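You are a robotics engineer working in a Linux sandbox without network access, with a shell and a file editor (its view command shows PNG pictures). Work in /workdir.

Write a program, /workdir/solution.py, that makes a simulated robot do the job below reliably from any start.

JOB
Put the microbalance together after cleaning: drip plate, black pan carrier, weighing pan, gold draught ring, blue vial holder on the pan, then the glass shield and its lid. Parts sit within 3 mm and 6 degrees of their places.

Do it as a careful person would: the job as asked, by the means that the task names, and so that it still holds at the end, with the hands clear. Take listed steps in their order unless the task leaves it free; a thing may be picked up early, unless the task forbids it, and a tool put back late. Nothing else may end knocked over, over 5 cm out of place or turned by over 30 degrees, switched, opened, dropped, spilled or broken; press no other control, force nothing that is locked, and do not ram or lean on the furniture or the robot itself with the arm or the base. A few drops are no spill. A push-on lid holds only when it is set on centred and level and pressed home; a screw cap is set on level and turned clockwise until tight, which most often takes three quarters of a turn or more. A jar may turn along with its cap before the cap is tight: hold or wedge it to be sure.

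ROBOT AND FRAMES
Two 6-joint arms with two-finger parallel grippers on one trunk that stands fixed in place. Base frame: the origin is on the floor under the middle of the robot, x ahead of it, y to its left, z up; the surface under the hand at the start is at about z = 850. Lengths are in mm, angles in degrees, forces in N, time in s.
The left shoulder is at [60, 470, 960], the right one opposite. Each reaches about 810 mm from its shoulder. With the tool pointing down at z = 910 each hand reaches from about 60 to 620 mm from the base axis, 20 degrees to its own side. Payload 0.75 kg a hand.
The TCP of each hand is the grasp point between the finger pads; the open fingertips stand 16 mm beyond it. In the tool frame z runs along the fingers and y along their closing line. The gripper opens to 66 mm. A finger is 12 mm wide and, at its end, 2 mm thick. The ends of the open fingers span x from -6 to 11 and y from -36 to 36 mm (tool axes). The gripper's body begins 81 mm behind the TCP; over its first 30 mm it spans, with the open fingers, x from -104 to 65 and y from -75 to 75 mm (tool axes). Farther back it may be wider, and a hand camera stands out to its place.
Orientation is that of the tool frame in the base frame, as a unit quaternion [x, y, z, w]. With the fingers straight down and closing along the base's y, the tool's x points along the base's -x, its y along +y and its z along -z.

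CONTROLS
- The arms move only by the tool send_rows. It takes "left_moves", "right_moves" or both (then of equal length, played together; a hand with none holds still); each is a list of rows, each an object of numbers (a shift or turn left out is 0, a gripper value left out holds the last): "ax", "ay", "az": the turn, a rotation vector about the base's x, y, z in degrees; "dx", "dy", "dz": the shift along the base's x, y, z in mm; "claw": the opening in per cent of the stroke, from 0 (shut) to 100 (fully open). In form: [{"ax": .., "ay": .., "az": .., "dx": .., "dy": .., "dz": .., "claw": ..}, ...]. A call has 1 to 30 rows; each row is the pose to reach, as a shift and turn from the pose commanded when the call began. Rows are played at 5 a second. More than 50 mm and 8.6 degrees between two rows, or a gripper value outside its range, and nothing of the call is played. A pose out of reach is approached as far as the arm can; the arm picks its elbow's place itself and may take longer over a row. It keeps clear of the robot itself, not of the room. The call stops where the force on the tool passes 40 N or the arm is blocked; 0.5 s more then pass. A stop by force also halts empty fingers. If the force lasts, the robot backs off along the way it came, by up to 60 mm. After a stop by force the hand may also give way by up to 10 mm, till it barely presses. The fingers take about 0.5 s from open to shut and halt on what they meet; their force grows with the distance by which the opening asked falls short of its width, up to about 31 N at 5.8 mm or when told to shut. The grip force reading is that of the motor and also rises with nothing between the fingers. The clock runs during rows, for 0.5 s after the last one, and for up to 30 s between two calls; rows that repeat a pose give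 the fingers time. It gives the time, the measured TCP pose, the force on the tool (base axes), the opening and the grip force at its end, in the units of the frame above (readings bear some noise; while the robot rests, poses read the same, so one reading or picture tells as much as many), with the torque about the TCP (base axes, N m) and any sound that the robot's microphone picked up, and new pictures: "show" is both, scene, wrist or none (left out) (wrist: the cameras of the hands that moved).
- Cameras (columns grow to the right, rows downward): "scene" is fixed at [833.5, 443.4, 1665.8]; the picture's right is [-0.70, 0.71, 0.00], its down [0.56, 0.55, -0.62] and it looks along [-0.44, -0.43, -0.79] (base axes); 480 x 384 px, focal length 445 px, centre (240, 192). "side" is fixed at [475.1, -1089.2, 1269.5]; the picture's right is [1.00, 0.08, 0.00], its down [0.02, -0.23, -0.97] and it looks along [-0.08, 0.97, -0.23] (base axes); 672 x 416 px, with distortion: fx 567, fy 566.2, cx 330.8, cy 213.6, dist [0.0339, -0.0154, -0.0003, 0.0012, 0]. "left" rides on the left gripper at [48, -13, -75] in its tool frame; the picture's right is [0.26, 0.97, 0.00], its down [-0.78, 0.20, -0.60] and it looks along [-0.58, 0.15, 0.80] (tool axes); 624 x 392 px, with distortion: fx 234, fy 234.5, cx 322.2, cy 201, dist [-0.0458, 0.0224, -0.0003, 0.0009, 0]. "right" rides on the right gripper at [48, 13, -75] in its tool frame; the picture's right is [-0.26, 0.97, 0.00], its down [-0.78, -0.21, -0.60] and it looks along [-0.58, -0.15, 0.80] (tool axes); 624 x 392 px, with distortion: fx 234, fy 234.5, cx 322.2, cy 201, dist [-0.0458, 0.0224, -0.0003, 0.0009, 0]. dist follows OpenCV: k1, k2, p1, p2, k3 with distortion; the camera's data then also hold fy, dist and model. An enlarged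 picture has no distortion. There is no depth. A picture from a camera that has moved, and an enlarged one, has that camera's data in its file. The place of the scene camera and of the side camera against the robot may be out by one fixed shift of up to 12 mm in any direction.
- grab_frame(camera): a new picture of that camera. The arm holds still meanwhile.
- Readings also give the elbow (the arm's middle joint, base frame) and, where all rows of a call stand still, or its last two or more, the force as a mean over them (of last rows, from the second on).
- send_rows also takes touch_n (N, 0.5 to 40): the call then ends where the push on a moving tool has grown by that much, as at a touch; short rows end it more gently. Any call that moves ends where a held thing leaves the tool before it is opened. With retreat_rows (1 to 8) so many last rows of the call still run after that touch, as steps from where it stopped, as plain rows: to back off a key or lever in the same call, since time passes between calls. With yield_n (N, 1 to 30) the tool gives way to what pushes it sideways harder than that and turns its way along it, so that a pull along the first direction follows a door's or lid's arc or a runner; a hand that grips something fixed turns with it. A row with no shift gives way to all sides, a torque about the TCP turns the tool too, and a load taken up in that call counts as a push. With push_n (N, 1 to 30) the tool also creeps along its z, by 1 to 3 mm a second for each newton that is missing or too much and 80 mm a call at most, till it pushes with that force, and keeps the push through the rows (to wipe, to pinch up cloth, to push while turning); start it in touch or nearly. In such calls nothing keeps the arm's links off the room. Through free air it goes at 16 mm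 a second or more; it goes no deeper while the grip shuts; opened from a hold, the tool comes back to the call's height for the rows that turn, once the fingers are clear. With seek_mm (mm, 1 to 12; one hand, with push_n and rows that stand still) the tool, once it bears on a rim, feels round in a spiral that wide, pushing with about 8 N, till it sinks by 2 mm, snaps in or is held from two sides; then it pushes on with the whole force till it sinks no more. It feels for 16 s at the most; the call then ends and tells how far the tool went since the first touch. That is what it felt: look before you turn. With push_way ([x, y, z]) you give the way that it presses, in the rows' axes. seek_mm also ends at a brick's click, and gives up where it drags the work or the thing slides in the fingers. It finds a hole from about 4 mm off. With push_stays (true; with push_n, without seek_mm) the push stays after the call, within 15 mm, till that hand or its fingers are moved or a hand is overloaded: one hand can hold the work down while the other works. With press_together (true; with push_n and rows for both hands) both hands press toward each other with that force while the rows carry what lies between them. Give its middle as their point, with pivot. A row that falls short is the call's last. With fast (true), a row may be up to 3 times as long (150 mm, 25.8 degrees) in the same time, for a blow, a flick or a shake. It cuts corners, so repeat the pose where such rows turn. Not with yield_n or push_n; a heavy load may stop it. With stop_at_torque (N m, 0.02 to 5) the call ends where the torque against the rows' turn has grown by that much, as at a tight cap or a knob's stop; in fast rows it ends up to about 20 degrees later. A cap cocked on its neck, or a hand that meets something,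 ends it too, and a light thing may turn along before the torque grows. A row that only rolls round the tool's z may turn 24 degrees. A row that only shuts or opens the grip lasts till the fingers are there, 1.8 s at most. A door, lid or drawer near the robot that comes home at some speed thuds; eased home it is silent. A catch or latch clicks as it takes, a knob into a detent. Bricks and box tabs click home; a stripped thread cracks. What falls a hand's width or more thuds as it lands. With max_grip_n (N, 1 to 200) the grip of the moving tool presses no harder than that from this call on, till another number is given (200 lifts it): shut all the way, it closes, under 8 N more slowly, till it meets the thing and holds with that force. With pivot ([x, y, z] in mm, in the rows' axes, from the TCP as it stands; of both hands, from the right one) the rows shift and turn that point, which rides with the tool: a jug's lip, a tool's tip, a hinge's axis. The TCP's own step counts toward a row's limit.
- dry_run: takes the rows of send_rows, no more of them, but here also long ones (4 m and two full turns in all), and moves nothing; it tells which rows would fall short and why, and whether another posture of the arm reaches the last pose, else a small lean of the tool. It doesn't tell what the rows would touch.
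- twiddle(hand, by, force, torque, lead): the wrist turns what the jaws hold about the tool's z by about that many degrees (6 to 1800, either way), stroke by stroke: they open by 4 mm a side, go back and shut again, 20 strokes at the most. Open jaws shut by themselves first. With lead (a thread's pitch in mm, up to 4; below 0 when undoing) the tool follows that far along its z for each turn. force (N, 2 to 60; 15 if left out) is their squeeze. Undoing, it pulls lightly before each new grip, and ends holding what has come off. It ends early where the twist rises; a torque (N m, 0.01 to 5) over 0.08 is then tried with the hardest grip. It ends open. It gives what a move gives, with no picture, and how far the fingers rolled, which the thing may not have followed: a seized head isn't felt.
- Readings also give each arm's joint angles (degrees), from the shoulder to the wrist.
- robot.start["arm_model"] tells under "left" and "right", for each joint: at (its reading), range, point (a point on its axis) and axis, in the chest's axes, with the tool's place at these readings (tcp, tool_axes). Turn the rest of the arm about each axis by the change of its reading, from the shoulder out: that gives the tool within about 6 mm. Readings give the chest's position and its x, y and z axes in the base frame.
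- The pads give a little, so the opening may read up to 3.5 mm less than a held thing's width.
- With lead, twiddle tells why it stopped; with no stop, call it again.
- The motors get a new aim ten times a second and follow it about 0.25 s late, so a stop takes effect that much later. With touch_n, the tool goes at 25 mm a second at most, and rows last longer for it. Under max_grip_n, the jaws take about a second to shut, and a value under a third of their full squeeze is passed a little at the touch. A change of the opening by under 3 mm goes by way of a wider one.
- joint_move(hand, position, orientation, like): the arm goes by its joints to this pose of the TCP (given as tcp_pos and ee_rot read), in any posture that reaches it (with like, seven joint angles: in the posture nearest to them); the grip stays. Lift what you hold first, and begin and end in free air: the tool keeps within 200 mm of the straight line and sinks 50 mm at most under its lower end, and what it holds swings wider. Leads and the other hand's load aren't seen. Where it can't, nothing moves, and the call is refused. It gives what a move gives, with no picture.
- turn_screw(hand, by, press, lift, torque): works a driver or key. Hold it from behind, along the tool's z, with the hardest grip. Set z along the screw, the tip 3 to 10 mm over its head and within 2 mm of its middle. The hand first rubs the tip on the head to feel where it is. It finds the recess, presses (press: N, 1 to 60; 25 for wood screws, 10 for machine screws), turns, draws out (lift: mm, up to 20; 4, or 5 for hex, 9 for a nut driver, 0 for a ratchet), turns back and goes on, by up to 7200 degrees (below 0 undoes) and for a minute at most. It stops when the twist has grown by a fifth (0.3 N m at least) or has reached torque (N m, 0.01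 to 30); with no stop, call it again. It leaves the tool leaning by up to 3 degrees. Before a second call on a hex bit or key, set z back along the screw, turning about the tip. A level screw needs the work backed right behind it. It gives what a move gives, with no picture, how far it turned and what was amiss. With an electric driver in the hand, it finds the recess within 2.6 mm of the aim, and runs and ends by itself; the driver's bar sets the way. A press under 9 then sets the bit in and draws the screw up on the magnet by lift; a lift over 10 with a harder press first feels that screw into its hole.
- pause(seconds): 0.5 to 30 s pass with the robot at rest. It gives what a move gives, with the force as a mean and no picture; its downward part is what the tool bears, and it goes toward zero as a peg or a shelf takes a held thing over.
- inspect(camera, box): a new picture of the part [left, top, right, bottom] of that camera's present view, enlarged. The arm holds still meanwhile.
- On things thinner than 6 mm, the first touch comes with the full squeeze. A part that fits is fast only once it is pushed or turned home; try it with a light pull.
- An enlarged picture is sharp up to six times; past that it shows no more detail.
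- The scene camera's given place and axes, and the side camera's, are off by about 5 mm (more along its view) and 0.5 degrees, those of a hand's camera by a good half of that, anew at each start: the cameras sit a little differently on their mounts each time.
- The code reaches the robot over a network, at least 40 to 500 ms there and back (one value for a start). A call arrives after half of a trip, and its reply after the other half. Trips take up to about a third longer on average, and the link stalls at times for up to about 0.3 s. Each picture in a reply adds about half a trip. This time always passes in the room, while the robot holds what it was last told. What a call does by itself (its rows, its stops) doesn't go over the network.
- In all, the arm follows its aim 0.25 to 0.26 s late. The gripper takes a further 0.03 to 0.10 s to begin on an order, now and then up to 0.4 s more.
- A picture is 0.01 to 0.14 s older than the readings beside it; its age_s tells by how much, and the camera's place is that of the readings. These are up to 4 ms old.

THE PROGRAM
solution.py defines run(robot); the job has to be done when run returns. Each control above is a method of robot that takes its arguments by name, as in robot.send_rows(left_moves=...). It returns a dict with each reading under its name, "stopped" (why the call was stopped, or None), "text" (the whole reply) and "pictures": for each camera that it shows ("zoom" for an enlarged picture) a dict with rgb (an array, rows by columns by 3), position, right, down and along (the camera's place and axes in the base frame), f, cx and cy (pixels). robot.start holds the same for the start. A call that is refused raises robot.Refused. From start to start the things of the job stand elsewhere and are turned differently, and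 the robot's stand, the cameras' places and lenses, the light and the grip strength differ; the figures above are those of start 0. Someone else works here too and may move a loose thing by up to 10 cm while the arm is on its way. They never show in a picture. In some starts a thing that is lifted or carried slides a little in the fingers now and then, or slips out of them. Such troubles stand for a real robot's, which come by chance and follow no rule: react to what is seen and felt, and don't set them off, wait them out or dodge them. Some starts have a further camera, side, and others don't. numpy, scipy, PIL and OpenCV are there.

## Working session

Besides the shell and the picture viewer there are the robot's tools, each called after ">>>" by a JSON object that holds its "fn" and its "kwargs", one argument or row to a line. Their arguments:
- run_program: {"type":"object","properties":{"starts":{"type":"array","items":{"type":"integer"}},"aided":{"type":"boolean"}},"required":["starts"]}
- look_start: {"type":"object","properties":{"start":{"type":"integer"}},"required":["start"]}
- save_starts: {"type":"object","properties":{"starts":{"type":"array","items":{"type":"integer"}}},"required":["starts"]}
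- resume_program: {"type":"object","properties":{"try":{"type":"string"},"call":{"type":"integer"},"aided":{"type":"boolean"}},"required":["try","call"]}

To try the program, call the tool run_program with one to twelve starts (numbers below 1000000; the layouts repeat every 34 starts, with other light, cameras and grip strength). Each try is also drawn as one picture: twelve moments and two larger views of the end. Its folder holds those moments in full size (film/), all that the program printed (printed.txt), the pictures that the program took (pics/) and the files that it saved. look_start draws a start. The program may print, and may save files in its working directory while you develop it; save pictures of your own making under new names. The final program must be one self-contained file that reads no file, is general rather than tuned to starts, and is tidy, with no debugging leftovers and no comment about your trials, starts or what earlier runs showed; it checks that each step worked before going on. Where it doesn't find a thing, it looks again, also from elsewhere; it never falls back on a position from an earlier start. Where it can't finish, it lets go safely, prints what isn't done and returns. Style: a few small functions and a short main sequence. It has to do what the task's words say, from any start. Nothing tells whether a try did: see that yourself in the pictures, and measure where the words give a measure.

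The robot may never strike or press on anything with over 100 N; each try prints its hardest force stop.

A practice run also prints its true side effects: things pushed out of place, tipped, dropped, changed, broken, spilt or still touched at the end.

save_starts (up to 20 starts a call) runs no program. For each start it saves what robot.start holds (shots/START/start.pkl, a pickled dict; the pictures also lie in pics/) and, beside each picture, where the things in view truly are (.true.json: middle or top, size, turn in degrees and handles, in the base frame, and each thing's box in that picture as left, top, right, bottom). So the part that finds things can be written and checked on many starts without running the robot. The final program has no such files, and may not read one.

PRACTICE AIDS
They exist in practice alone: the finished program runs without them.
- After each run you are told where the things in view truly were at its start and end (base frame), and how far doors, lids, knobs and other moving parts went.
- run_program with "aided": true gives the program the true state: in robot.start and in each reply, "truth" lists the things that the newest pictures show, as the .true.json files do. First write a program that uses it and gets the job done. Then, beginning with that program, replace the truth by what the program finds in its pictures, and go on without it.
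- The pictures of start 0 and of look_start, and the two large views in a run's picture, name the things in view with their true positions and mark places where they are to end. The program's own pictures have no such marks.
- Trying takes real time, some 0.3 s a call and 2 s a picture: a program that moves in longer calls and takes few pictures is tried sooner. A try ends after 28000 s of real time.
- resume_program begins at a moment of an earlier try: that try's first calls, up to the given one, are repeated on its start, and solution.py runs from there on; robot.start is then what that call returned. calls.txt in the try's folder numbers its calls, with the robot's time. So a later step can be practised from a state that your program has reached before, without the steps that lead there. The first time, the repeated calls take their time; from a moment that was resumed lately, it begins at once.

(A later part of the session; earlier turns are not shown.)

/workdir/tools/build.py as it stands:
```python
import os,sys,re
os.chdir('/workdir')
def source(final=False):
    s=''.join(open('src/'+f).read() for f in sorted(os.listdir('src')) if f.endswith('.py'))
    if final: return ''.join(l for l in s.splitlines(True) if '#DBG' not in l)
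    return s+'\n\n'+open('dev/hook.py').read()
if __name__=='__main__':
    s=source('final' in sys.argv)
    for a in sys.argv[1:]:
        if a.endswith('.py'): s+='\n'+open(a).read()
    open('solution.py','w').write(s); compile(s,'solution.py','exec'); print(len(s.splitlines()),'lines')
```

```bash
cd /workdir && python tools/build.py final && awk 'length>120' solution.py | wc -l && sed -n 1,420p solution.py
```

```text
1225 lines
0
"""Puts the microbalance together.

The parts are bodies of revolution whose edges are fitted to the cameras' pictures. The same fit tells where
a hand truly is and how a part sits in it; between two looks the arm goes by its own readings.
Lengths are in mm and angles in degrees. A part's origin is the middle of its foot.
"""
import itertools
from collections import namedtuple

import cv2
import numpy as np
from numpy.linalg import inv, norm
from scipy.spatial import ConvexHull
from scipy.spatial.transform import Rotation


def box(xs, ys, zs):
    return np.array(list(itertools.product(xs, ys, zs)), float)


# ---------------------------------------------------------------- what things look like

BENCH_Z = 850.0

# outlines: sections (radius, height). hover, entry, seat: heights of the foot over the bench when it is clear of
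# the parts below, when it comes into its fit and when it is home. wall, pad: radius and height at which it is
# gripped. width, jaw: its thickness there, and the opening that goes round it. slants: how it can lie when fallen.
Shape = namedtuple('Shape', 'outlines hover entry seat wall pad width jaw slants')
SHAPES = {
    'drip plate': Shape([[(9.5, 0), (42, 0), (42, 14), (40, 14), (40, 2.5), (27.8, 2.5), (27.8, 7), (26.5, 8.5),
                          (9.5, 8.5)]], 100, 63, 52, 41, 10, 2, 13, ()),
    'pan carrier': Shape([[(0, 0), (9, 0), (9, 15), (19, 15), (19, 23), (18, 24), (0, 24)]],
                         100, 86, 68, 0, 20, 38, 52, (90, 56, 180)),
    'weighing pan': Shape([[(0, 0), (25, 0), (25, 14), (24, 15), (20, 15), (19, 13.5), (19, 8), (0, 8)]],
                          106, 92, 86.5, 0, 9, 50, 62, (90, 180)),
    'draught ring': Shape([[(28.5, 0), (31.5, 0), (31.5, 46), (29.5, 46), (28.5, 45)]],
                          113, 61, 54.5, 0, 26, 63, 66, (90,)),
    'vial holder': Shape([[(0, 0), (18, 0), (18, 4), (10, 4), (10, 40), (7.5, 40), (6.5, 39), (6.5, 6), (0, 6)]],
                         115, 101.5, 94.5, 0, 23, 20, 34, (102,)),
    'glass shield': Shape([[(44.8, 0), (48.2, 0), (48.2, 6), (44.8, 6)],
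                           [(44.8, 94), (48.2, 94), (48.2, 100), (44.8, 100)]],
                          114, 60, 52, 46.5, 86, 3.4, 18, (90,)),
    'shield lid': Shape([[(0, 0), (40, 0), (40, 7), (50, 7), (50, 10), (49, 11), (9, 11), (9, 18), (12, 18),
                          (12, 32), (11, 33), (0, 33)]], 166, 152, 145, 0, 24, 24, 38, ()),
}
ALIKE_AT_BOTH_ENDS = ('draught ring', 'glass shield')

# The balance and the fume cell behind it, from the foot of the balance's pin; its display faces -x.
BALANCE = [[(0, 51), (53, 51), (53, 59), (50.2, 59), (48.7, 57.5), (48.7, 52), (9, 52), (9, 61), (7, 63), (3, 63),
            (3, 85), (2, 86), (0, 86)]]
HOUSING = np.vstack([box([-116], [-64, 64], [5, 20]), box([-64, 60], [-64, 64], [5, 50.9])])
FIXTURES = [box([-400, 200], [-900, 900], [-50, 0]), box([115, 200], [-900, 900], [0, 700]),
            box([75, 125], [-232, -168], [245, 345])]
WORKTOP = np.array([[-285, -480], [115, 520]])
WITHIN_REACH = np.array([[330, -350], [730, 450]])  # in the base frame: where the balance is looked for

# The hand, in the tool frame. A finger is given as if the gripper were shut.
FINGER = np.vstack([box([-1.2, 8.5], [0, 2.4], [15.4]), box([-11, 14.5], [2.7, 14], [-12]),
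                    box([-23, 30], [6, 26], [-45]), box([-27, 30], [6, 30], [-75])])
FINGER_EDGES = np.array([[[5, -0.1, 15.45], [-1, 0, 15.35]], [[-1.53, -0.06, 14.27], [-19.81, 4.98, -36.55]],
                         [[8.59, 2.45, 14.64], [14.12, 14.1, -12.44]], [[1.49, 2, -4.23], [-7.97, 4.57, -30.67]],
                         [[2.47, 1.92, -2.99], [5.66, 3.57, -19.48]]])
PALM = [box([-37, 37], [-55, 55], [-100, -78]), box([-30, 30], [-30, 30], [-215, -100]),
        box([-104, -30], [-24, 24], [-150, -85])]
HAND_CAMERA = box([37, 66], [-26, 26], [-100, -68])
PAD = np.array([4.0, 0, 12])
STROKE = 66.0


# ---------------------------------------------------------------- geometry

UP = np.array([0, 0, 1.0])


def pose(place=(0, 0, 0), axes=np.eye(3)):
    T = np.eye(4)
    T[:3, :3], T[:3, 3] = axes, place
    return T


def apply(T, points):
    return np.asarray(points, float) @ T[:3, :3].T + T[:3, 3]


def unit(v):
    return v / (norm(v, axis=-1, keepdims=True) + 1e-12)


def euler(order, *angles):
    R = np.eye(3)
    for axis, angle in zip(order, np.radians(angles)):
        c, s = np.cos(angle), np.sin(angle)
        R = R @ ([[c, -s, 0], [s, c, 0], [0, 0, 1]] if axis == 'Z' else [[c, 0, s], [0, 1, 0], [-s, 0, c]])
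    return R


def turn_between(A, B):
    """The rotation vector that takes the axes of pose A to those of pose B."""
    return Rotation.from_matrix(B[:3, :3] @ A[:3, :3].T).as_rotvec(degrees=True)


def twist(turn, shift, pivot):
    R = Rotation.from_rotvec(turn, degrees=True).as_matrix()
    return pose(pivot + shift - R @ pivot, R)


def offset(T, a, b, point=(0, 0, -100)):
    """T, shifted and turned along the base's axes by as much as pose b is from pose a."""
    axes = b[:3, :3] @ a[:3, :3].T @ T[:3, :3]
    return pose(apply(T + b - a, point) - axes @ point, axes)


def raised(T, by):
    return pose((0, 0, by)) @ T


def bearing(v):
    return np.degrees(np.arctan2(v[1], v[0]))


def lean(T):
    return float(np.degrees(np.arccos(np.clip(T[2, 2], -1, 1))))


def circle(radius, z, step):
    a = np.linspace(0, 2 * np.pi, max(12, int(2 * np.pi * radius / step)), endpoint=False)
    return np.c_[radius * np.cos(a), radius * np.sin(a), np.full_like(a, z)]


def faces(points):
    return np.unique(ConvexHull(points).equations.round(6), axis=0)


def skin(hulls, step=9):
    """Points spread over convex hulls."""
    points = np.vstack([np.linspace(a, b, 30) for hull in hulls for a, b in itertools.combinations(hull, 2)])
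    depth = np.min([(points @ f[:, :3].T + f[:, 3]).max(1) for f in map(faces, hulls)], axis=0)
    points = points[depth > -0.5]
    return points[np.unique((points / step).round(), axis=0, return_index=True)[1]]


class Frame:
    """A pose, which may ride on another frame."""

    def __init__(self, local=np.eye(4), parent=None):
        self.local, self.parent = np.array(local), parent

    @property
    def T(self):
        return self.parent.T @ self.local if self.parent else self.local

    @property
    def place(self):
        return self.T[:3, 3].copy()

    def put(self, T):
        self.local = inv(self.parent.T) @ T if self.parent else np.array(T)

    def attach(self, parent):
        T, self.parent = self.T, parent
        self.put(T)

    def rides_on(self, other):
        return self is other or bool(self.parent and self.parent.rides_on(other))


class Body(Frame):
    """A solid of revolved outlines and convex hulls, with straight edges on it."""

    def __init__(self, outlines=(), hulls=(), lines=(), parent=None):
        super().__init__(parent=parent)
        self.outlines = [np.array(outline, float) for outline in outlines]
        self.hulls = [faces(hull) for hull in hulls]
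        self.lines = lines
        rims = [rim for outline in outlines for rim in outline]
        self.tops = [a for a in rims if not any(b != a and b[0] >= a[0] and b[1] >= a[1] for b in rims)]
        self.corners = np.vstack([*hulls, *(circle(r, z, 15) for o in self.outlines for r, z in o)])

    def edges(self, eye, step):
        """Points along the edges and contours as seen from the eye, and their tangents, in the body's frame."""
        points, tangents, lines = [], [], list(self.lines)
        far, toward = norm(eye[:2]), np.arctan2(eye[1], eye[0])
        for outline in self.outlines:
            out = unit(np.roll(outline, -1, 0) - outline)[:, ::-1] * [1, -1]
            outline = outline + 0.03 * unit(out + np.roll(out, 1, 0))
            for (r, z), (r2, z2), normal in zip(outline, np.roll(outline, -1, 0), out):
                if r > 1:
                    points.append(circle(r, z, step))
                    tangents.append(np.cross([0, 0, 1], points[-1]) / r)
                if normal[0] > 0.99 and z2 - z > 2.5 and far > r:
                    for a in toward + np.arccos(r / far) * np.array([-1, 1]):
                        lines.append([[q * np.cos(a), q * np.sin(a), h] for q, h in ((r + 0.02, z), (r2 + 0.02, z2))])
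        for a, b in np.array(lines):
            count = max(1, int(norm(b - a) / step))
            points.append(np.linspace(a, b, 2 * count + 1)[1::2])
            tangents.append(np.tile(unit(b - a), (count, 1)))
        return np.vstack(points), np.vstack(tangents)

    def hides(self, points, eye):
        """Which of the points this body hides from the eye."""
        points, eye = apply(inv(self.T), points), apply(inv(self.T), eye)
        middle = self.corners.mean(0)
        near = norm(np.cross(unit(eye - points), eye - middle), axis=1) < norm(self.corners - middle, axis=1).max() + 2
        p, d = points[near], eye - points[near]
        hit = np.zeros(len(p), bool)
        for f in self.hulls:
            slope = d @ f[:, :3].T + 1e-9
            t = -(p @ f[:, :3].T + f[:, 3]) / slope
            hit |= np.where(slope < 0, t, 0).max(1).clip(0) < np.where(slope > 0, t, 1).min(1).clip(None, 1)
        dd, pd, pp = ((u[:, :2] * v[:, :2]).sum(1, keepdims=True) for u, v in ((d, d), (p, d), (p, p)))
        for outline in self.outlines:
            (r, z), (dr, dz) = outline.T, (np.roll(outline, -1, 0) - outline + [0, 1e-6]).T
            t, dt = (z - p[:, 2:]) / (d[:, 2:] + 1e-9), dz / (d[:, 2:] + 1e-9)
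            a, b = dd * dt ** 2 - dr ** 2 + 1e-15, (dd * t + pd) * dt - r * dr
            root = np.sqrt((b * b - a * (dd * t ** 2 + 2 * pd * t + pp - r ** 2)).clip(0))
            for u in ((-b - root) / a, (-b + root) / a):
                hit |= ((root > 0) & (u >= 0) & (u <= 1) & (t + u * dt > 0) & (t + u * dt < 1)).any(1)
        near[near] = hit
        return near

    def distance(self, points):
        """How far the points keep from the body. All that lies between its foot and a revolved top counts as solid."""
        p = apply(inv(self.T), points)
        gaps = [np.max([norm(p[:, :2], axis=1) - r, p[:, 2] - z, -p[:, 2]], axis=0) for r, z in self.tops]
        return np.min(gaps + [(p @ f[:, :3].T + f[:, 3]).max(1) for f in self.hulls], axis=0)


class Part(Body):
    def __init__(self, name):
        self.name, self.shape = name, SHAPES[name]
        super().__init__(self.shape.outlines)
        self.radius, self.height = np.vstack(self.outlines).max(0)
        self.home, self.handled, self.failed = False, False, []

    @property
    def fallen(self):
        return lean(self.T) > 35

    @property
    def middle(self):
        return apply(self.T, (0, 0, self.height / 2))

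    def lying(self, place, slant=0, heading=0):
        """Its pose when it rests on a place and leans that far toward the heading."""
        axes = euler('ZY', heading, slant)
        return pose(place - np.r_[axes[:2, 2] * self.height / 2, (self.corners @ axes[2]).min()], axes)

    def reversed(self):
        return self.T @ pose((0, 0, self.height), euler('Y', 180))


def gaps(points, obstacles):
    return np.min([obstacle.distance(points) for obstacle in obstacles], axis=0)


# ---------------------------------------------------------------- fitting bodies to pictures

Edges = namedtuple('Edges', 'view body points pixels normals pull')
Freedom = namedtuple('Freedom', 'frame moves pivot')
RANDOM = np.random.default_rng(0)


def picture_pose(picture):
    u, _, v = np.linalg.svd(np.c_[picture['right'], picture['down'], picture['along']])
    return pose(picture['position'], u @ v)


class View:
    """A picture without distortion, its gradients and the frame of the camera that took it."""

    def __init__(self, picture, camera):
        self.camera, self.f, self.rgb = camera, picture['f'], picture['rgb']
        self.centre = np.array([picture['cx'], picture['cy']]) - 0.5
        self.size = np.array(self.rgb.shape[1::-1])
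        if picture.get('dist') is not None:
            lens, ideal = (np.array([[self.f, 0, self.centre[0]], [0, fy, self.centre[1]], [0, 0, 1]])
                           for fy in (picture['fy'], self.f))
            maps = cv2.initUndistortRectifyMap(lens, np.array(picture['dist'], float), None, ideal,
                                               self.rgb.shape[1::-1], cv2.CV_32FC1)
            self.rgb = cv2.remap(self.rgb, *maps, cv2.INTER_CUBIC, borderMode=cv2.BORDER_REPLICATE)
        self.tone = cv2.GaussianBlur(np.sqrt(self.rgb.astype(np.float32) + 10) * 22, (0, 0), 0.8)
        self.gx, self.gy = cv2.Scharr(self.tone, -1, 1, 0) / 32, cv2.Scharr(self.tone, -1, 0, 1) / 32
        self.noise = max(0.3, float(np.percentile(np.sqrt((self.gx ** 2 + self.gy ** 2).mean(2)), 30)))

    def project(self, points):
        p = apply(inv(self.camera.T), points)
        depth = p[..., 2].clip(1)
        return self.centre + self.f * p[..., :2] / depth[..., None], depth

    def edges(self, body, solids, spacing, framed=True):
        """The edges of a body that should show here. `pull` is the pixels across an edge per mm of shift."""
        T, axes, eye = body.T, self.camera.T[:3, :3], self.camera.place
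        step = max(0.7, spacing * norm(apply(T, body.corners.mean(0)) - eye) / self.f)
        points, tangents = body.edges(apply(inv(T), eye), step)
        points, tangents = apply(T, points), tangents @ T[:3, :3].T
        pixels, depth = self.project(points)
        shown = (depth > 10) & (((pixels > 2) & (pixels < self.size - 3)).all(1) | (not framed))
        for solid in solids:
            if shown.any():
                shown[shown] = ~solid.hides(points[shown], eye)
        across = np.cross(points - eye, tangents)[shown] @ axes
        across /= norm(across[:, :2], axis=1, keepdims=True) + 1e-12
        pull = across @ axes.T * (self.f / depth[shown])[:, None]
        return Edges(self, body, points[shown], pixels[shown], across[:, :2], pull)

    def peaks(self, edges, reach):
        """Offsets and strengths of the picture's edges that run along the given ones, within `reach` pixels."""
        steps = np.arange(-reach - 1, reach + 2)
        x, y = np.float32(edges.pixels.T[..., None] + edges.normals.T[..., None] * steps)
        gx, gy = (cv2.remap(g, x, y, cv2.INTER_LINEAR) for g in (self.gx, self.gy))
        nx, ny = np.float32(edges.normals.T[..., None, None])
        across, along = (np.sqrt((g ** 2).mean(2)) for g in (gx * nx + gy * ny, gx * ny - gy * nx))
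        before, here, after = across[:, :-2], across[:, 1:-1], across[:, 2:]
        clear = (here - 1.5 * along[:, 1:-1] - self.noise).clip(0) * ((here > before) & (here >= after))
        offset = steps[1:-1] + (clear > 0) * 0.5 * (before - after) / np.minimum(before - 2 * here + after, -1e-6)
        best = np.argsort(-clear, axis=1)[:, :max(4, reach // 4)]
        return (np.take_along_axis(a, best, 1) for a in (np.float32(offset), clear / (clear + 3 * self.noise)))


def free(frame, shift=0.0, turn=0.0, pivot=None, axes=np.eye(3)):
    """Lets a fit move a frame; shift and turn are the likely errors of its present pose, along the given axes."""
    spread = np.r_[np.ones(3) * turn, np.ones(3) * shift]
    return Freedom(frame, (np.kron(np.eye(2), axes) * spread)[:, spread > 0], frame.place if pivot is None else pivot)


def slopes(edges, freedoms):
    """Pixels across each edge for a unit step of each freedom."""
    return np.hstack([(edges.body.rides_on(frame) - edges.view.camera.rides_on(frame))
                      * np.c_[np.radians(np.cross(edges.points - pivot, edges.pull)), edges.pull] @ moves
                      for frame, moves, pivot in freedoms])


def best_step(J, offsets, strengths, reach, count, done, gain=0.15):
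    """Anneals `count` random guesses; gives the step that lays most edges on peaks, and each edge's support."""
    size, rows, grid = J.shape[1], np.arange(len(J)), np.arange(-reach, reach + 0.1, 0.5, dtype=np.float32)

    def scatter(n, pixels):
        spread = inv(np.eye(size) + J.T @ J / len(J) * min(size, 6) / pixels ** 2)
        return RANDOM.standard_normal((n, size)) @ np.linalg.cholesky(spread).T

    x = np.vstack([np.zeros(size), scatter(count - 1, reach / 1.5)])
    for width in np.geomspace(max(reach / 6, 1), 0.8, 4 if count > 1 else 2).tolist():
        near = strengths[:, None] * np.exp(-0.5 * ((grid[:, None] - offsets[:, None]) / width) ** 2)
        weights, aims = near.max(2), np.take_along_axis(offsets, near.argmax(2), 1)
        weights[:, [0, -1]] = 0
        for _ in range(4):
            moved = np.float32(x) @ J.T
            at = np.rint((moved + reach) * 2).astype(int).clip(0, 4 * reach)
            w = weights[rows, at]
            score = gain * w.sum(1) - 0.5 * ((x + done) ** 2).sum(1)
            stiff = np.eye(size) + gain / width ** 2 * ((w[:, None] * J.T) @ J)
            force = gain / width ** 2 * (w * (aims[rows, at] - moved)) @ J - (x + done)
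            x = x + np.linalg.solve(stiff, force[..., None])[..., 0]
        order = np.argsort(-score)
        step, support, keep = x[order[0]], w[order[0]], x[order[:max(1, count // 6)]]
        x = np.vstack([keep, np.repeat(keep, 2, 0) + scatter(2 * len(keep), 3 * width)]) if count > 1 else keep
    return step, support, inv(stiff[order[0]])


def fit(views, bodies, solids, freedoms, reach, spacing=5):
    """Moves the free frames till the bodies' edges lie on those of the pictures, up to `reach` pixels away."""
    done = np.zeros(sum(f.moves.shape[1] for f in freedoms))
    stages = [(r, min(400, 8 * r)) for r in (reach, reach // 3, reach // 8) if r > 5] + [(4, 1), (3, 1)]
    for reach, count in stages:
        seen = [view.edges(body, solids, spacing * (1 + (reach > 30))) for view in views for body in bodies]
        seen = [edges for edges in seen if len(edges.points)]
        if not seen:
            return
        J = np.float32(np.vstack([slopes(edges, freedoms) for edges in seen]))
        offsets, strengths = map(np.vstack, zip(*(edges.view.peaks(edges, reach) for edges in seen)))
        step, _, cov = best_step(J, offsets, strengths, reach, count, done)
        done += step
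        for frame, moves, pivot in freedoms:
            motion, step = moves @ step[:moves.shape[1]], step[moves.shape[1]:]
            frame.put(twist(motion[:3], motion[3:], pivot) @ frame.T)
    return cov


def match(views, bodies, solids, strict=False):
    """The share of the bodies' unhidden edges that the pictures bear out.

    If strict, an edge behind something else counts as half a miss, and the worst direction of edges decides.
    """
    def weights(edges):
        return (edges.normals @ circle(1, 0, 1)[:6, :2].T) ** 4 if strict else np.ones((len(edges.points), 1))

    support, count = 0, 5
    for view, body in itertools.product(views, bodies):
        edges = view.edges(body, solids, 4)
        count += (weights(edges).sum(0) + weights(view.edges(body, [body], 4) if strict else edges).sum(0)) / 2
        if len(edges.points):
            offsets, strengths = view.peaks(edges, 3)
            support += (strengths * np.exp(-0.5 * offsets ** 2)).max(1) @ weights(edges)
    return float(np.min(support / count))


class Camera(Frame):
    def __init__(self, robot, name, parent=None):
        super().__init__(parent=parent)
        self.robot, self.name = robot, name
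        self.put(picture_pose(robot.start['pictures'][name]))
        self.first = View(robot.start['pictures'][name], self)

    def look(self, points=None, margin=8):
        """A new picture, enlarged on the given points with a margin in pixels."""
        size = self.first.size
        pixels = np.array([(0, 0), size]) if points is None else self.first.project(points)[0].clip(0, size)
        low, high = pixels.min(0), pixels.max(0)
        span = size * np.clip(((high - low + 2 * margin) / size).max(), 1 / 6, 1)
        corner = np.clip((low + high - span) / 2, 0, size - span)
        reply = self.robot.inspect(camera=self.name, box=[int(v) for v in (*corner, *(corner + span))])
        return View(reply['pictures']['zoom'], self)


# ---------------------------------------------------------------- the arms

REACH, WRIST_BEND = 590, 121  # from shoulder to wrist, short of the full stretch; how far the wrist may pitch
SLACK = np.array([0.03, 0.15, 0.08, 0.1, 0.1, 0.3])  # smaller moves of the joints are not worth making
FINGER_SKIN, PALM_SKIN = skin([FINGER], 8), skin(PALM + [HAND_CAMERA], 14)
```

```bash
cd /workdir && sed -n 420,830p solution.py
```

```text
class Trouble(Exception):
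    """A step did not work out."""


class Arm:
    """One arm. Its joints are: turn, shoulder, elbow (both from upright), forearm roll, wrist pitch, tool roll."""

    def __init__(self, robot, side):
        self.robot, self.side = robot, side
        model = robot.start['arm_model'][side]
        chain = np.array([model['point'][1], model['point'][3], model['point'][5], model['tcp']])
        self.shoulder = chain[0] + robot.start['chest position']
        self.upper, self.fore, self.hand = norm(np.diff(chain, axis=0), axis=1)
        self.read = Frame()
        self.tool = Frame(parent=self.read)
        self.fingers = [Body(hulls=[FINGER * [1, s, 1]], lines=FINGER_EDGES * [1, s, 1], parent=self.tool)
                        for s in (1, -1)]
        limbs = [[box([-35, 35], [-35, 35], [0, length])] for length in (self.upper, self.fore)]
        self.links = [Body(hulls=hulls, parent=self.tool) for hulls in (*limbs, PALM)]
        self.solids = self.fingers + self.links
        self.aim, self.trim, self.sighted = None, np.zeros(6), False
        self.load, self.taken_at = None, None
        self.note(robot.start)
        self.camera = Camera(robot, side, self.tool)

    def note(self, reply):
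        """Takes in new readings. The tool's true pose is taken to be as far off them as when it was last seen."""
        read = pose(reply[self.side + '_tcp_pos'], Rotation.from_quat(reply[self.side + '_ee_rot']).as_matrix())
        true = offset(read, self.read.T, self.tool.T)
        self.read.put(read)
        self.tool.put(true)
        self.opening, self.angles = reply[self.side + '_gripper_width'], reply[self.side + '_joint angles']
        self.q = self.joints(self.tool.T)
        for finger, s in zip(self.fingers, (1, -1)):
            finger.local = pose((0, s * self.opening / 2, 0))
        self.pose_links(self.q)

    def pose_links(self, q):
        for link, T in zip(self.links, (*self.chain(q)[:2], self.true_pose(q))):
            link.put(T)

    def chain(self, q):
        """The poses of the upper arm, the forearm and the tool as it would be read."""
        upper = pose(self.shoulder, euler('ZY', q[0], q[1]))
        fore = upper @ pose((0, 0, self.upper), euler('Y', q[2]))
        return upper, fore, fore @ pose((0, 0, self.fore), euler('ZYZ', *q[3:])) @ pose((0, 0, self.hand))

    def true_pose(self, q):
        return offset(self.chain(q)[2], self.read.T, self.tool.T)

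    def reading(self, T):
        return offset(T, self.tool.T, self.read.T)

    def wrist(self, T):
        return apply(self.reading(T), (0, 0, -self.hand)) - self.shoulder

    def joints(self, T):
        """The joint angles that truly bring the tool to T, or as near as the arm reaches."""
        x, y, z = self.wrist(T)
        a, b = self.upper, self.fore
        bend = np.arccos(np.clip((x * x + y * y + z * z - a * a - b * b) / (2 * a * b), -1, 1))
        rise = np.arctan2(np.hypot(x, y), z) - np.arctan2(b * np.sin(bend), a + b * np.cos(bend))
        q = np.degrees([np.arctan2(y, x), rise, bend])
        R = euler('ZY', q[0], q[1] + q[2]).T @ self.reading(T)[:3, :3]
        return np.r_[q, bearing(R[:, 2]), min(lean(R), WRIST_BEND), bearing(R[2] * [-1, 1, 1])]

    def within_reach(self, T, limit=REACH):
        """T, drawn in level toward the shoulder if the arm would be overstretched."""
        wrist = self.wrist(T)
        excess = norm(wrist[:2]) - np.sqrt(max(0, limit ** 2 - wrist[2] ** 2))
        return pose((*(-max(0, excess) * unit(wrist[:2])), 0)) @ T

    def skin(self, opening, load=None):
        """Points on the hand, and on the part that it holds, in the tool frame."""
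        finger = FINGER_SKIN + [0, opening / 2, 0]
        held = [apply(load.local, circle(load.radius, z, 8)) for z in (0, load.height)] if load else []
        return np.vstack([finger, finger * [1, -1, 1], PALM_SKIN, *held])

    def line(self, start, end):
        """Joint angles along the straight way between two poses."""
        turn, shift = turn_between(start, end), (end - start)[:3, 3]
        parts = np.linspace(0, 1, int(norm(shift) / 25) + 2)[1:]
        return [self.joints(self.within_reach(twist(turn * t, shift * t, start[:3, 3]) @ start, 600)) for t in parts]

    def engage(self):
        """Gives the arm a known command, from which its rows count. It has none at first and after a stop."""
        self.aim = self.led(self.q, 0)
        T = self.chain(self.aim)[2]
        self.note(self.robot.joint_move(hand=self.side, position=T[:3, 3].tolist(), like=list(self.angles),
                                        orientation=Rotation.from_matrix(T[:3, :3]).as_quat().tolist()))

    def send(self, rows):
        reply = self.robot.send_rows(**{self.side + '_moves': rows})
        self.note(reply)
        if reply['stopped'] or 'out of reach' in reply['text']:
            self.aim, self.trim = None, np.zeros(6)
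            raise Trouble(reply['stopped'] or 'the %s hand falls short of its goal' % self.side)

    def led(self, q, sense):
        """The command that moves the joints to q in the given sense, against their sag and friction."""
        weight = (self.upper * np.sin(np.radians(q[1])) + self.fore * np.sin(np.radians(q[1] + q[2]))) / 600
        sag = np.array([0, -1.95 * weight, -0.35, 0, -0.15, 0])
        return q + self.trim + sag + sense * np.array([0.12, 0.25 + 1.25 * weight, 0.38, 0.1, 0.15, 0.1])

    def ramp(self, a, b, step):
        """Tool poses from one set of joint angles to another, at most `step` mm and 7 degrees apart."""
        poses = [self.chain(q)[2] for q in np.linspace(a, b, 5)]
        count = max(max(norm((B - A)[:3, 3]) / step, norm(turn_between(A, B)) / 7) for A, B in zip(poses, poses[1:]))
        return [self.chain(q)[2] for q in np.linspace(a, b, int(4 * count) + 2)[1:]]

    def drive(self, path, step=35):
        """Takes the joints through the path. Before a joint turns back, its play is taken up."""
        if self.aim is None:
            self.engage()
        poses, q = [self.chain(self.aim)[2]], self.q
        for target in path:
            sense = np.sign(target - q) * (abs(target - q) > SLACK)
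            if abs(self.led(q, sense) - self.aim).max() > 0.45:
                poses += self.ramp(self.aim, self.led(q, sense), 20)
                self.aim = self.led(q, sense)
            poses += self.ramp(self.aim, self.led(target, sense), step)
            self.aim, q = self.led(target, sense), target
        poses += poses[-1:] * 3
        for i in range(0, len(poses) - 1, 30):
            steps = [np.r_[(T - poses[i])[:3, 3], turn_between(poses[i], T)].tolist() for T in poses[i + 1:i + 31]]
            self.send([dict(zip(('dx', 'dy', 'dz', 'ax', 'ay', 'az'), s)) for s in steps])
        self.trim = (self.trim + 0.6 * (q - self.q).clip(-0.5, 0.5)).clip(-0.7, 0.7)

    def miss(self, goal, point):
        return apply(goal, point) - apply(self.tool.T, point)

    def shift(self, goal, point, give=0.9, step=10):
        """One straight move that brings a point of the tool to where the goal pose has it.

        The shoulder is the coarsest joint. It is kept still where a lean of up to `give` makes up for that.
        """
        axis, pivot = euler('Z', self.q[0])[:, 1], apply(goal, point)
        q = min((self.joints(twist(axis * a, 0, pivot) @ goal) for a in np.linspace(-give, give, 41)),
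                key=lambda q: abs(q[1] - self.q[1]))
        self.drive([q] if abs(q[1] - self.q[1]) < SLACK[1] else self.line(self.tool.T, goal), step)

    def home_in(self, goal, point, across):
        """Corrects the tool's pose till the point is that near to its goal sideways, or as near as it comes."""
        for leeway in [1] * 5 + [1.25, 1.5, 1.75, 2, 2.5, 3, 3]:
            miss, turn = self.miss(goal, point), norm(turn_between(self.tool.T, goal))
            if max(norm(miss[:2]) / across, abs(miss[2]) / 2.5, turn / 2) < leeway:
                return
            self.shift(goal, point)
        raise Trouble('the %s hand does not come to its goal' % self.side)

    def lower(self, goal, point, stride, up=UP):
        """Goes straight down to the goal in strides, each correcting the last, and ends early where it is held up."""
        stalls = 0
        while self.miss(goal, point) @ up < -0.9 and stalls < 2:
            height = -self.miss(goal, point) @ up
            drop = min(height, stride, 2 + height / 2)
            self.shift(pose(up * (height - drop)) @ goal, point, give=2, step=4)
            stalls = stalls + 1 if height + self.miss(goal, point) @ up < 0.35 * drop else 0

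    def jaws(self, opening):
        self.send([{'claw': float(np.clip(100 * opening / STROKE, 0, 100))}] * 3)
# ---------------------------------------------------------------- searching

CELL, TILE = 2, 100  # a search map's cells in mm, and the cells along a tile that shares one template


def doubled(x, y):
    """A direction without its sign, as the cosine and sine of twice its angle."""
    return np.stack([x * x - y * y, 2 * x * y], -1)


def votes(view, body, stances, corner, tiles, blur):
    """For each stance of the body, a map of how well the picture's edges agree with it when shifted to each cell."""
    field = doubled(view.gx, view.gy).mean(2)
    field = cv2.GaussianBlur(field / (norm(field, axis=2, keepdims=True) + (4 * view.noise) ** 2), (0, 0), blur)
    lens = np.array([[view.f, 0, view.centre[0]], [0, view.f, view.centre[1]], [0, 0, 1]]) @ inv(view.camera.T)[:3]
    maps, was, side = np.zeros((len(stances), tiles[1] * TILE, tiles[0] * TILE), np.float32), body.T, CELL * TILE
    for (total, stance), i, j in itertools.product(zip(maps, stances), *map(range, tiles)):
        origin, half = np.r_[corner + side * np.array([i, j]), 0], np.array([side, side, 0]) / 2
        pixels = view.project(stance[:3, 3] + origin + box([0, side], [0, side], [0, 50]))[0]
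        if (pixels.max(0) < 0).any() or (pixels.min(0) > view.size).any():
            continue
        body.put(pose(origin + half) @ stance)
        edges = view.edges(body, [body], 3 + 2 * blur, framed=False)
        normals, sums = np.float32(doubled(*edges.normals.T)), np.zeros((2, TILE, TILE), np.float32)
        kinds = (normals @ normals.sum(0) > 0).astype(int)  # the prevailing direction and across it: both must agree
        for point, normal, kind in zip(edges.points - half, normals, kinds):
            warp = lens @ np.array([[CELL, 0, point[0]], [0, CELL, point[1]], [0, 0, point[2]], [0, 0, 1]])
            seen = cv2.warpPerspective(field, warp, (TILE, TILE), flags=cv2.WARP_INVERSE_MAP | cv2.INTER_LINEAR)
            sums[kind] += seen @ normal / ((kinds == kind).sum() + 5)
        total[j * TILE:(j + 1) * TILE, i * TILE:(i + 1) * TILE] = (sums.min(0) + sums.mean(0)) / 2
    body.put(was)
    return maps


def spread(maps, cells):
    return np.array([cv2.dilate(m, np.ones((cells, cells))) for m in maps])


def likely_poses(views, body, stances, area, blur=0.5, allowed=None, count=3):
    """The stances, shifted within an area, that the pictures speak most for: all cameras together, then each."""
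    low, high = area
    tiles, maps = np.ceil((high - low) / (CELL * TILE) - 1e-6).astype(int), {}
    corner = (low + high - tiles * CELL * TILE) / 2
    for view in views:
        maps[view.camera] = np.maximum(maps.get(view.camera, 0), votes(view, body, stances, corner, tiles, blur))
    maps, poses = list(maps.values()), []
    for total in [sum(m + 3 * spread(m, 5) for m in maps)] * (len(maps) > 1) + maps:
        which, y, x = np.nonzero((total == spread(total, 9)) & (total > 0))
        shifts = np.c_[corner + CELL * np.c_[x, y], 0 * x]
        inside = ((shifts[:, :2] >= low) & (shifts[:, :2] <= high)).all(1) & (allowed(shifts) if allowed else True)
        for i in np.flatnonzero(inside)[np.argsort(-total[which, y, x][inside])[:count]]:
            T = pose(shifts[i]) @ stances[which[i]]
            poses += [T] * all(norm((T - other)[:3] @ [0, 0, 60, 1]) > 6 for other in poses)
    return poses


def best_of(frames, guesses, refine, least, enough=0.55):
    """Refines one guess after another from the same beginning, and leaves the frames as the best one had them.

    Tells whether any scored the least that is asked; if none did, the frames are as before.
    """
    def restore(state):
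        for frame, local in zip(frames, state):
            frame.local = local

    beginning = [frame.local for frame in frames]
    best = (least, beginning)
    for guess in guesses:
        restore(beginning)
        score = refine(guess)
        if score > best[0]:
            best = (score, [frame.local for frame in frames])
        if score > enough:
            break
    restore(best[1])
    return best[1] is not beginning


# ---------------------------------------------------------------- seeing the bench

SURE = 0.33  # the share of its edges by which a body counts as seen
WILD, ROUGH, FINE = 12, 6, 1.5  # how far a hand's true pose is in doubt: at first, after a long and after a short move


class Bench:
    """All that is known about the room: the arms, the cameras, the balance and the parts."""

    def __init__(self, robot):
        self.arms = [Arm(robot, side) for side in ('left', 'right')]
        self.cameras = [Camera(robot, name) for name in ('scene', 'side') if name in robot.start['pictures']]
        self.balance = Body(BALANCE, [HOUSING])
        self.room = Body(hulls=FIXTURES, parent=self.balance)
        self.parts = [Part(name) for name in SHAPES]
        self.found = []
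        for arm in self.arms:
            fit([arm.camera.first], arm.fingers, [], [free(arm.camera, 3, 0.2)], reach=25, spacing=3)

    def resting(self, but=None):
        return [body for body in self.found if body is not but and not body.parent]

    def solids(self, also=None):
        return list({*self.found, *filter(None, [also]), *(solid for arm in self.arms for solid in arm.solids)})

    def seat(self, part):
        return self.balance.place + [0, 0, part.shape.seat]

    def seated(self, part):
        return norm(part.place - self.seat(part)) < 2.5 and lean(part.T) < 4

    def askew(self):
        """The parts that lie on the balance but are not home."""
        return [part for part in self.parts if part in self.resting() and not part.home
                and norm((part.middle - self.balance.place)[:2]) < 55]

    def overview(self):
        """Enlarged pictures of one stretch of the worktop after another from each fixed camera."""
        (x0, y0), (x1, y1) = WORKTOP
        cuts = np.linspace(y0, y1, 5)
        return [camera.look(apply(self.balance.T, box([x0, x1], [a, b], [0, 80])), 10)
                for camera in self.cameras for a, b in zip(cuts, cuts[1:])]

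    def credit(self, views, body, strict=False, also=()):
        """How well the pictures bear a body out, where something unknown may hide it from one of their cameras."""
        groups = [views] + [[v for v in views if v.camera is camera] for camera in {v.camera for v in views}]
        together, *each = (match([*group, *also], [body], self.solids(body), strict) for group in groups)
        return 0.4 * together + 0.6 * max(each)

    def find_balance(self, views):
        def refine(T):
            self.balance.put(T)
            for view in views:
                fit([view], [self.balance], solids, [free(view.camera, 8, 0.5)], 18, spacing=3)
            return match(views, [self.balance], solids)

        solids = self.solids(self.balance)
        guesses = likely_poses(views, self.balance, [pose((0, 0, BENCH_Z))], WITHIN_REACH)
        if not best_of([self.balance, *self.cameras], guesses, refine, SURE, 0.45):
            raise Trouble('the balance is not to be seen')
        self.found.append(self.balance)

    def guesses(self, views, part, area):
        """Poses for a part (seated, standing, fallen, dropped on the balance), how odd each is and if it is level."""
        def vacant(shifts):
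            return gaps(origin + shifts + 6 * UP, self.resting(but=part)) > 0.8 * part.radius - 10

        def stances(*heights):
            turn = 180 if part.name in ALIKE_AT_BOTH_ENDS else 360
            return [part.lying(origin + height * UP, slant, heading) for height in set(heights)
                    for slant in (0, *part.shape.slants) for heading in range(0, turn, 20 if slant % 180 else turn)]

        origin, top, odd = self.balance.place, np.outer([-100, 100], [1, 1]), 0.04 if part.handled else 0.12
        if part.handled:
            yield pose(self.seat(part)), 0.07, True
        yield from ((T, 0, True) for T in likely_poses(views, part, [pose(origin)], area, allowed=vacant))
        yield from ((T, odd, False) for T in likely_poses(views, part, stances(0), area, 1.5, vacant, count=6))
        if part.handled and (area[0] * area[1] < 0).all():
            yield from ((T, 0.12, False) for T in likely_poses(views, part, stances(52, part.shape.seat), top, 1.5))

    def trust(self, views, part):
        """The credit of a part's pose, less if it cuts into other things or a hand has been there in vain."""
        points = apply(part.T, part.corners)
        sunk = (gaps(points, self.resting(but=part)) < -4).mean() * (points[:, 2].min() < BENCH_Z + 20)
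        visits = sum(norm((move.start @ inv(move.grip))[:3, 3] - part.place) < 6 for move in part.failed)
        return self.credit(views, part, strict=True) - 2 * float(sunk) - 0.07 * min(2, visits)

    def find_part(self, views, part, area=WORKTOP):
        """Searches for a part. One that is alike at both ends is taken to have fallen away from where it was."""
        def refine(guess):
            T, odd, level = guess
            part.put(T)
            for shift, turn, reach in [((3, 3, 0), 0, 8)] if level else [(5, 8, 30), (2, 3, 8)]:
                fit(views, [part], self.solids(part), [free(part, shift, turn, part.middle)], reach, spacing=4)
            if lean(part.T) < 5 and part.place[2] < BENCH_Z + 10:
                part.put(pose((*part.place[:2], BENCH_Z)))
            return self.trust(views, part) - odd - 0.2 * (lean(part.T) > 150)  # a plain foot shows few edges to miss

        was = part.place
        found = best_of([part], self.guesses(views, part, area), refine, SURE, 0.5 if part.handled else 0.42)
        if found or not part.failed and self.trust(views, part) > SURE - 0.1:  # faint, but still where it was
            self.found.append(part)
            part.home = self.seated(part)
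            if part.name in ALIKE_AT_BOTH_ENDS and part.fallen and (part.middle - was)[:2] @ part.T[:2, 2] < 0:
                part.put(part.reversed())

    def calibrate(self, views):
        """Fits the fixed cameras and all that has been found to each other."""
        bodies = self.resting()
        freedoms = [free(camera, 4, 0.4) for camera in self.cameras] + [free(b, (2, 2, 0)) for b in bodies[1:]]
        fit(views, bodies, self.solids(), freedoms, 10)

    def update(self, views):
        """Checks that the parts in sight are where they were, and searches for the others, the plainest first."""
        on_top = [part for part in self.parts if part.home and not self.askew()][-1:]
        loose = sorted((part for part in self.parts if not part.home), key=lambda part: -part.radius - part.height)
        for part in on_top + loose:
            if part in self.found and (self.credit if part.home else self.trust)(views, part) < SURE + 0.05:
                part.home = False
                self.found.remove(part)
        for part in loose + on_top:
            if part not in self.found:
                self.find_part(views, part)
                self.calibrate(views)

    def sight_hand(self, arm):
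        """Finds the hand's true pose roughly, from a wide picture of all that its camera sees. Gives the picture."""
        view, bodies, solids = arm.camera.look(), self.resting(), self.solids()

        def refine(reach):
            fit([view], bodies, solids, [free(arm.tool, WILD, 2.5)], reach)
            return match([view], bodies, solids)

        arm.sighted |= best_of([arm.tool], (48, 24, 72), refine, SURE, 0.45)
        return view

    def sight_part(self, arm, part, doubt):
        """Finds the hand's true pose, which is in doubt by so many mm, from how its camera sees a resting part."""
        view, bodies, solids = arm.camera.look(apply(part.T, part.corners), 22 * doubt), self.resting(), self.solids()

        def refine(shift):
            arm.tool.put(pose(arm.camera.T[:3, :3] @ shift) @ arm.tool.T)
            if doubt > FINE:
                fit([view], bodies, solids, [free(arm.tool, doubt, 2.5)], 48)
            fit([view], bodies, solids, [free(arm.tool, FINE, 0.7), free(part, (1, 1, 0))], 12)
            return match([view], [part], solids)

        shifts = sorted(2 * doubt * box(range(-2, 3), range(-2, 3), [0]), key=norm)[:21]
        seen = best_of([arm.tool, part], shifts, refine, SURE, 0.5)
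        if not seen:
            arm.sighted = False
            raise Trouble('the %s is not where it was' % part.name)
        self.check_others(view)

    def check_others(self, view):
        """Makes sure that no loose part has gone from where a hand's picture should show it."""
        solids = self.solids()
        for part in self.parts:
            due = part in self.found and not part.home and len(view.edges(part, solids, 4).points) > 35
            if due and match([view], [part], solids) < 0.15:
                if self.credit([camera.look(apply(part.T, part.corners)) for camera in self.cameras], part) < SURE:
                    raise Trouble('the %s is not where it was' % part.name)

    def close_ups(self, arm, points, doubt):
        """Pictures of the points from the hand's camera and the fixed ones, and freedoms for the fixed ones' aim."""
        views = [arm.camera.look(points, 8 * doubt)] + [camera.look(points, 2.5 * doubt) for camera in self.cameras]
        return views, [free(camera, turn=0.02) for camera in self.cameras]

    def sight_load(self, arm, place, doubt):
        """Finds how the held part lies in the hand, and the hand's true pose over the place where it is to go."""
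```

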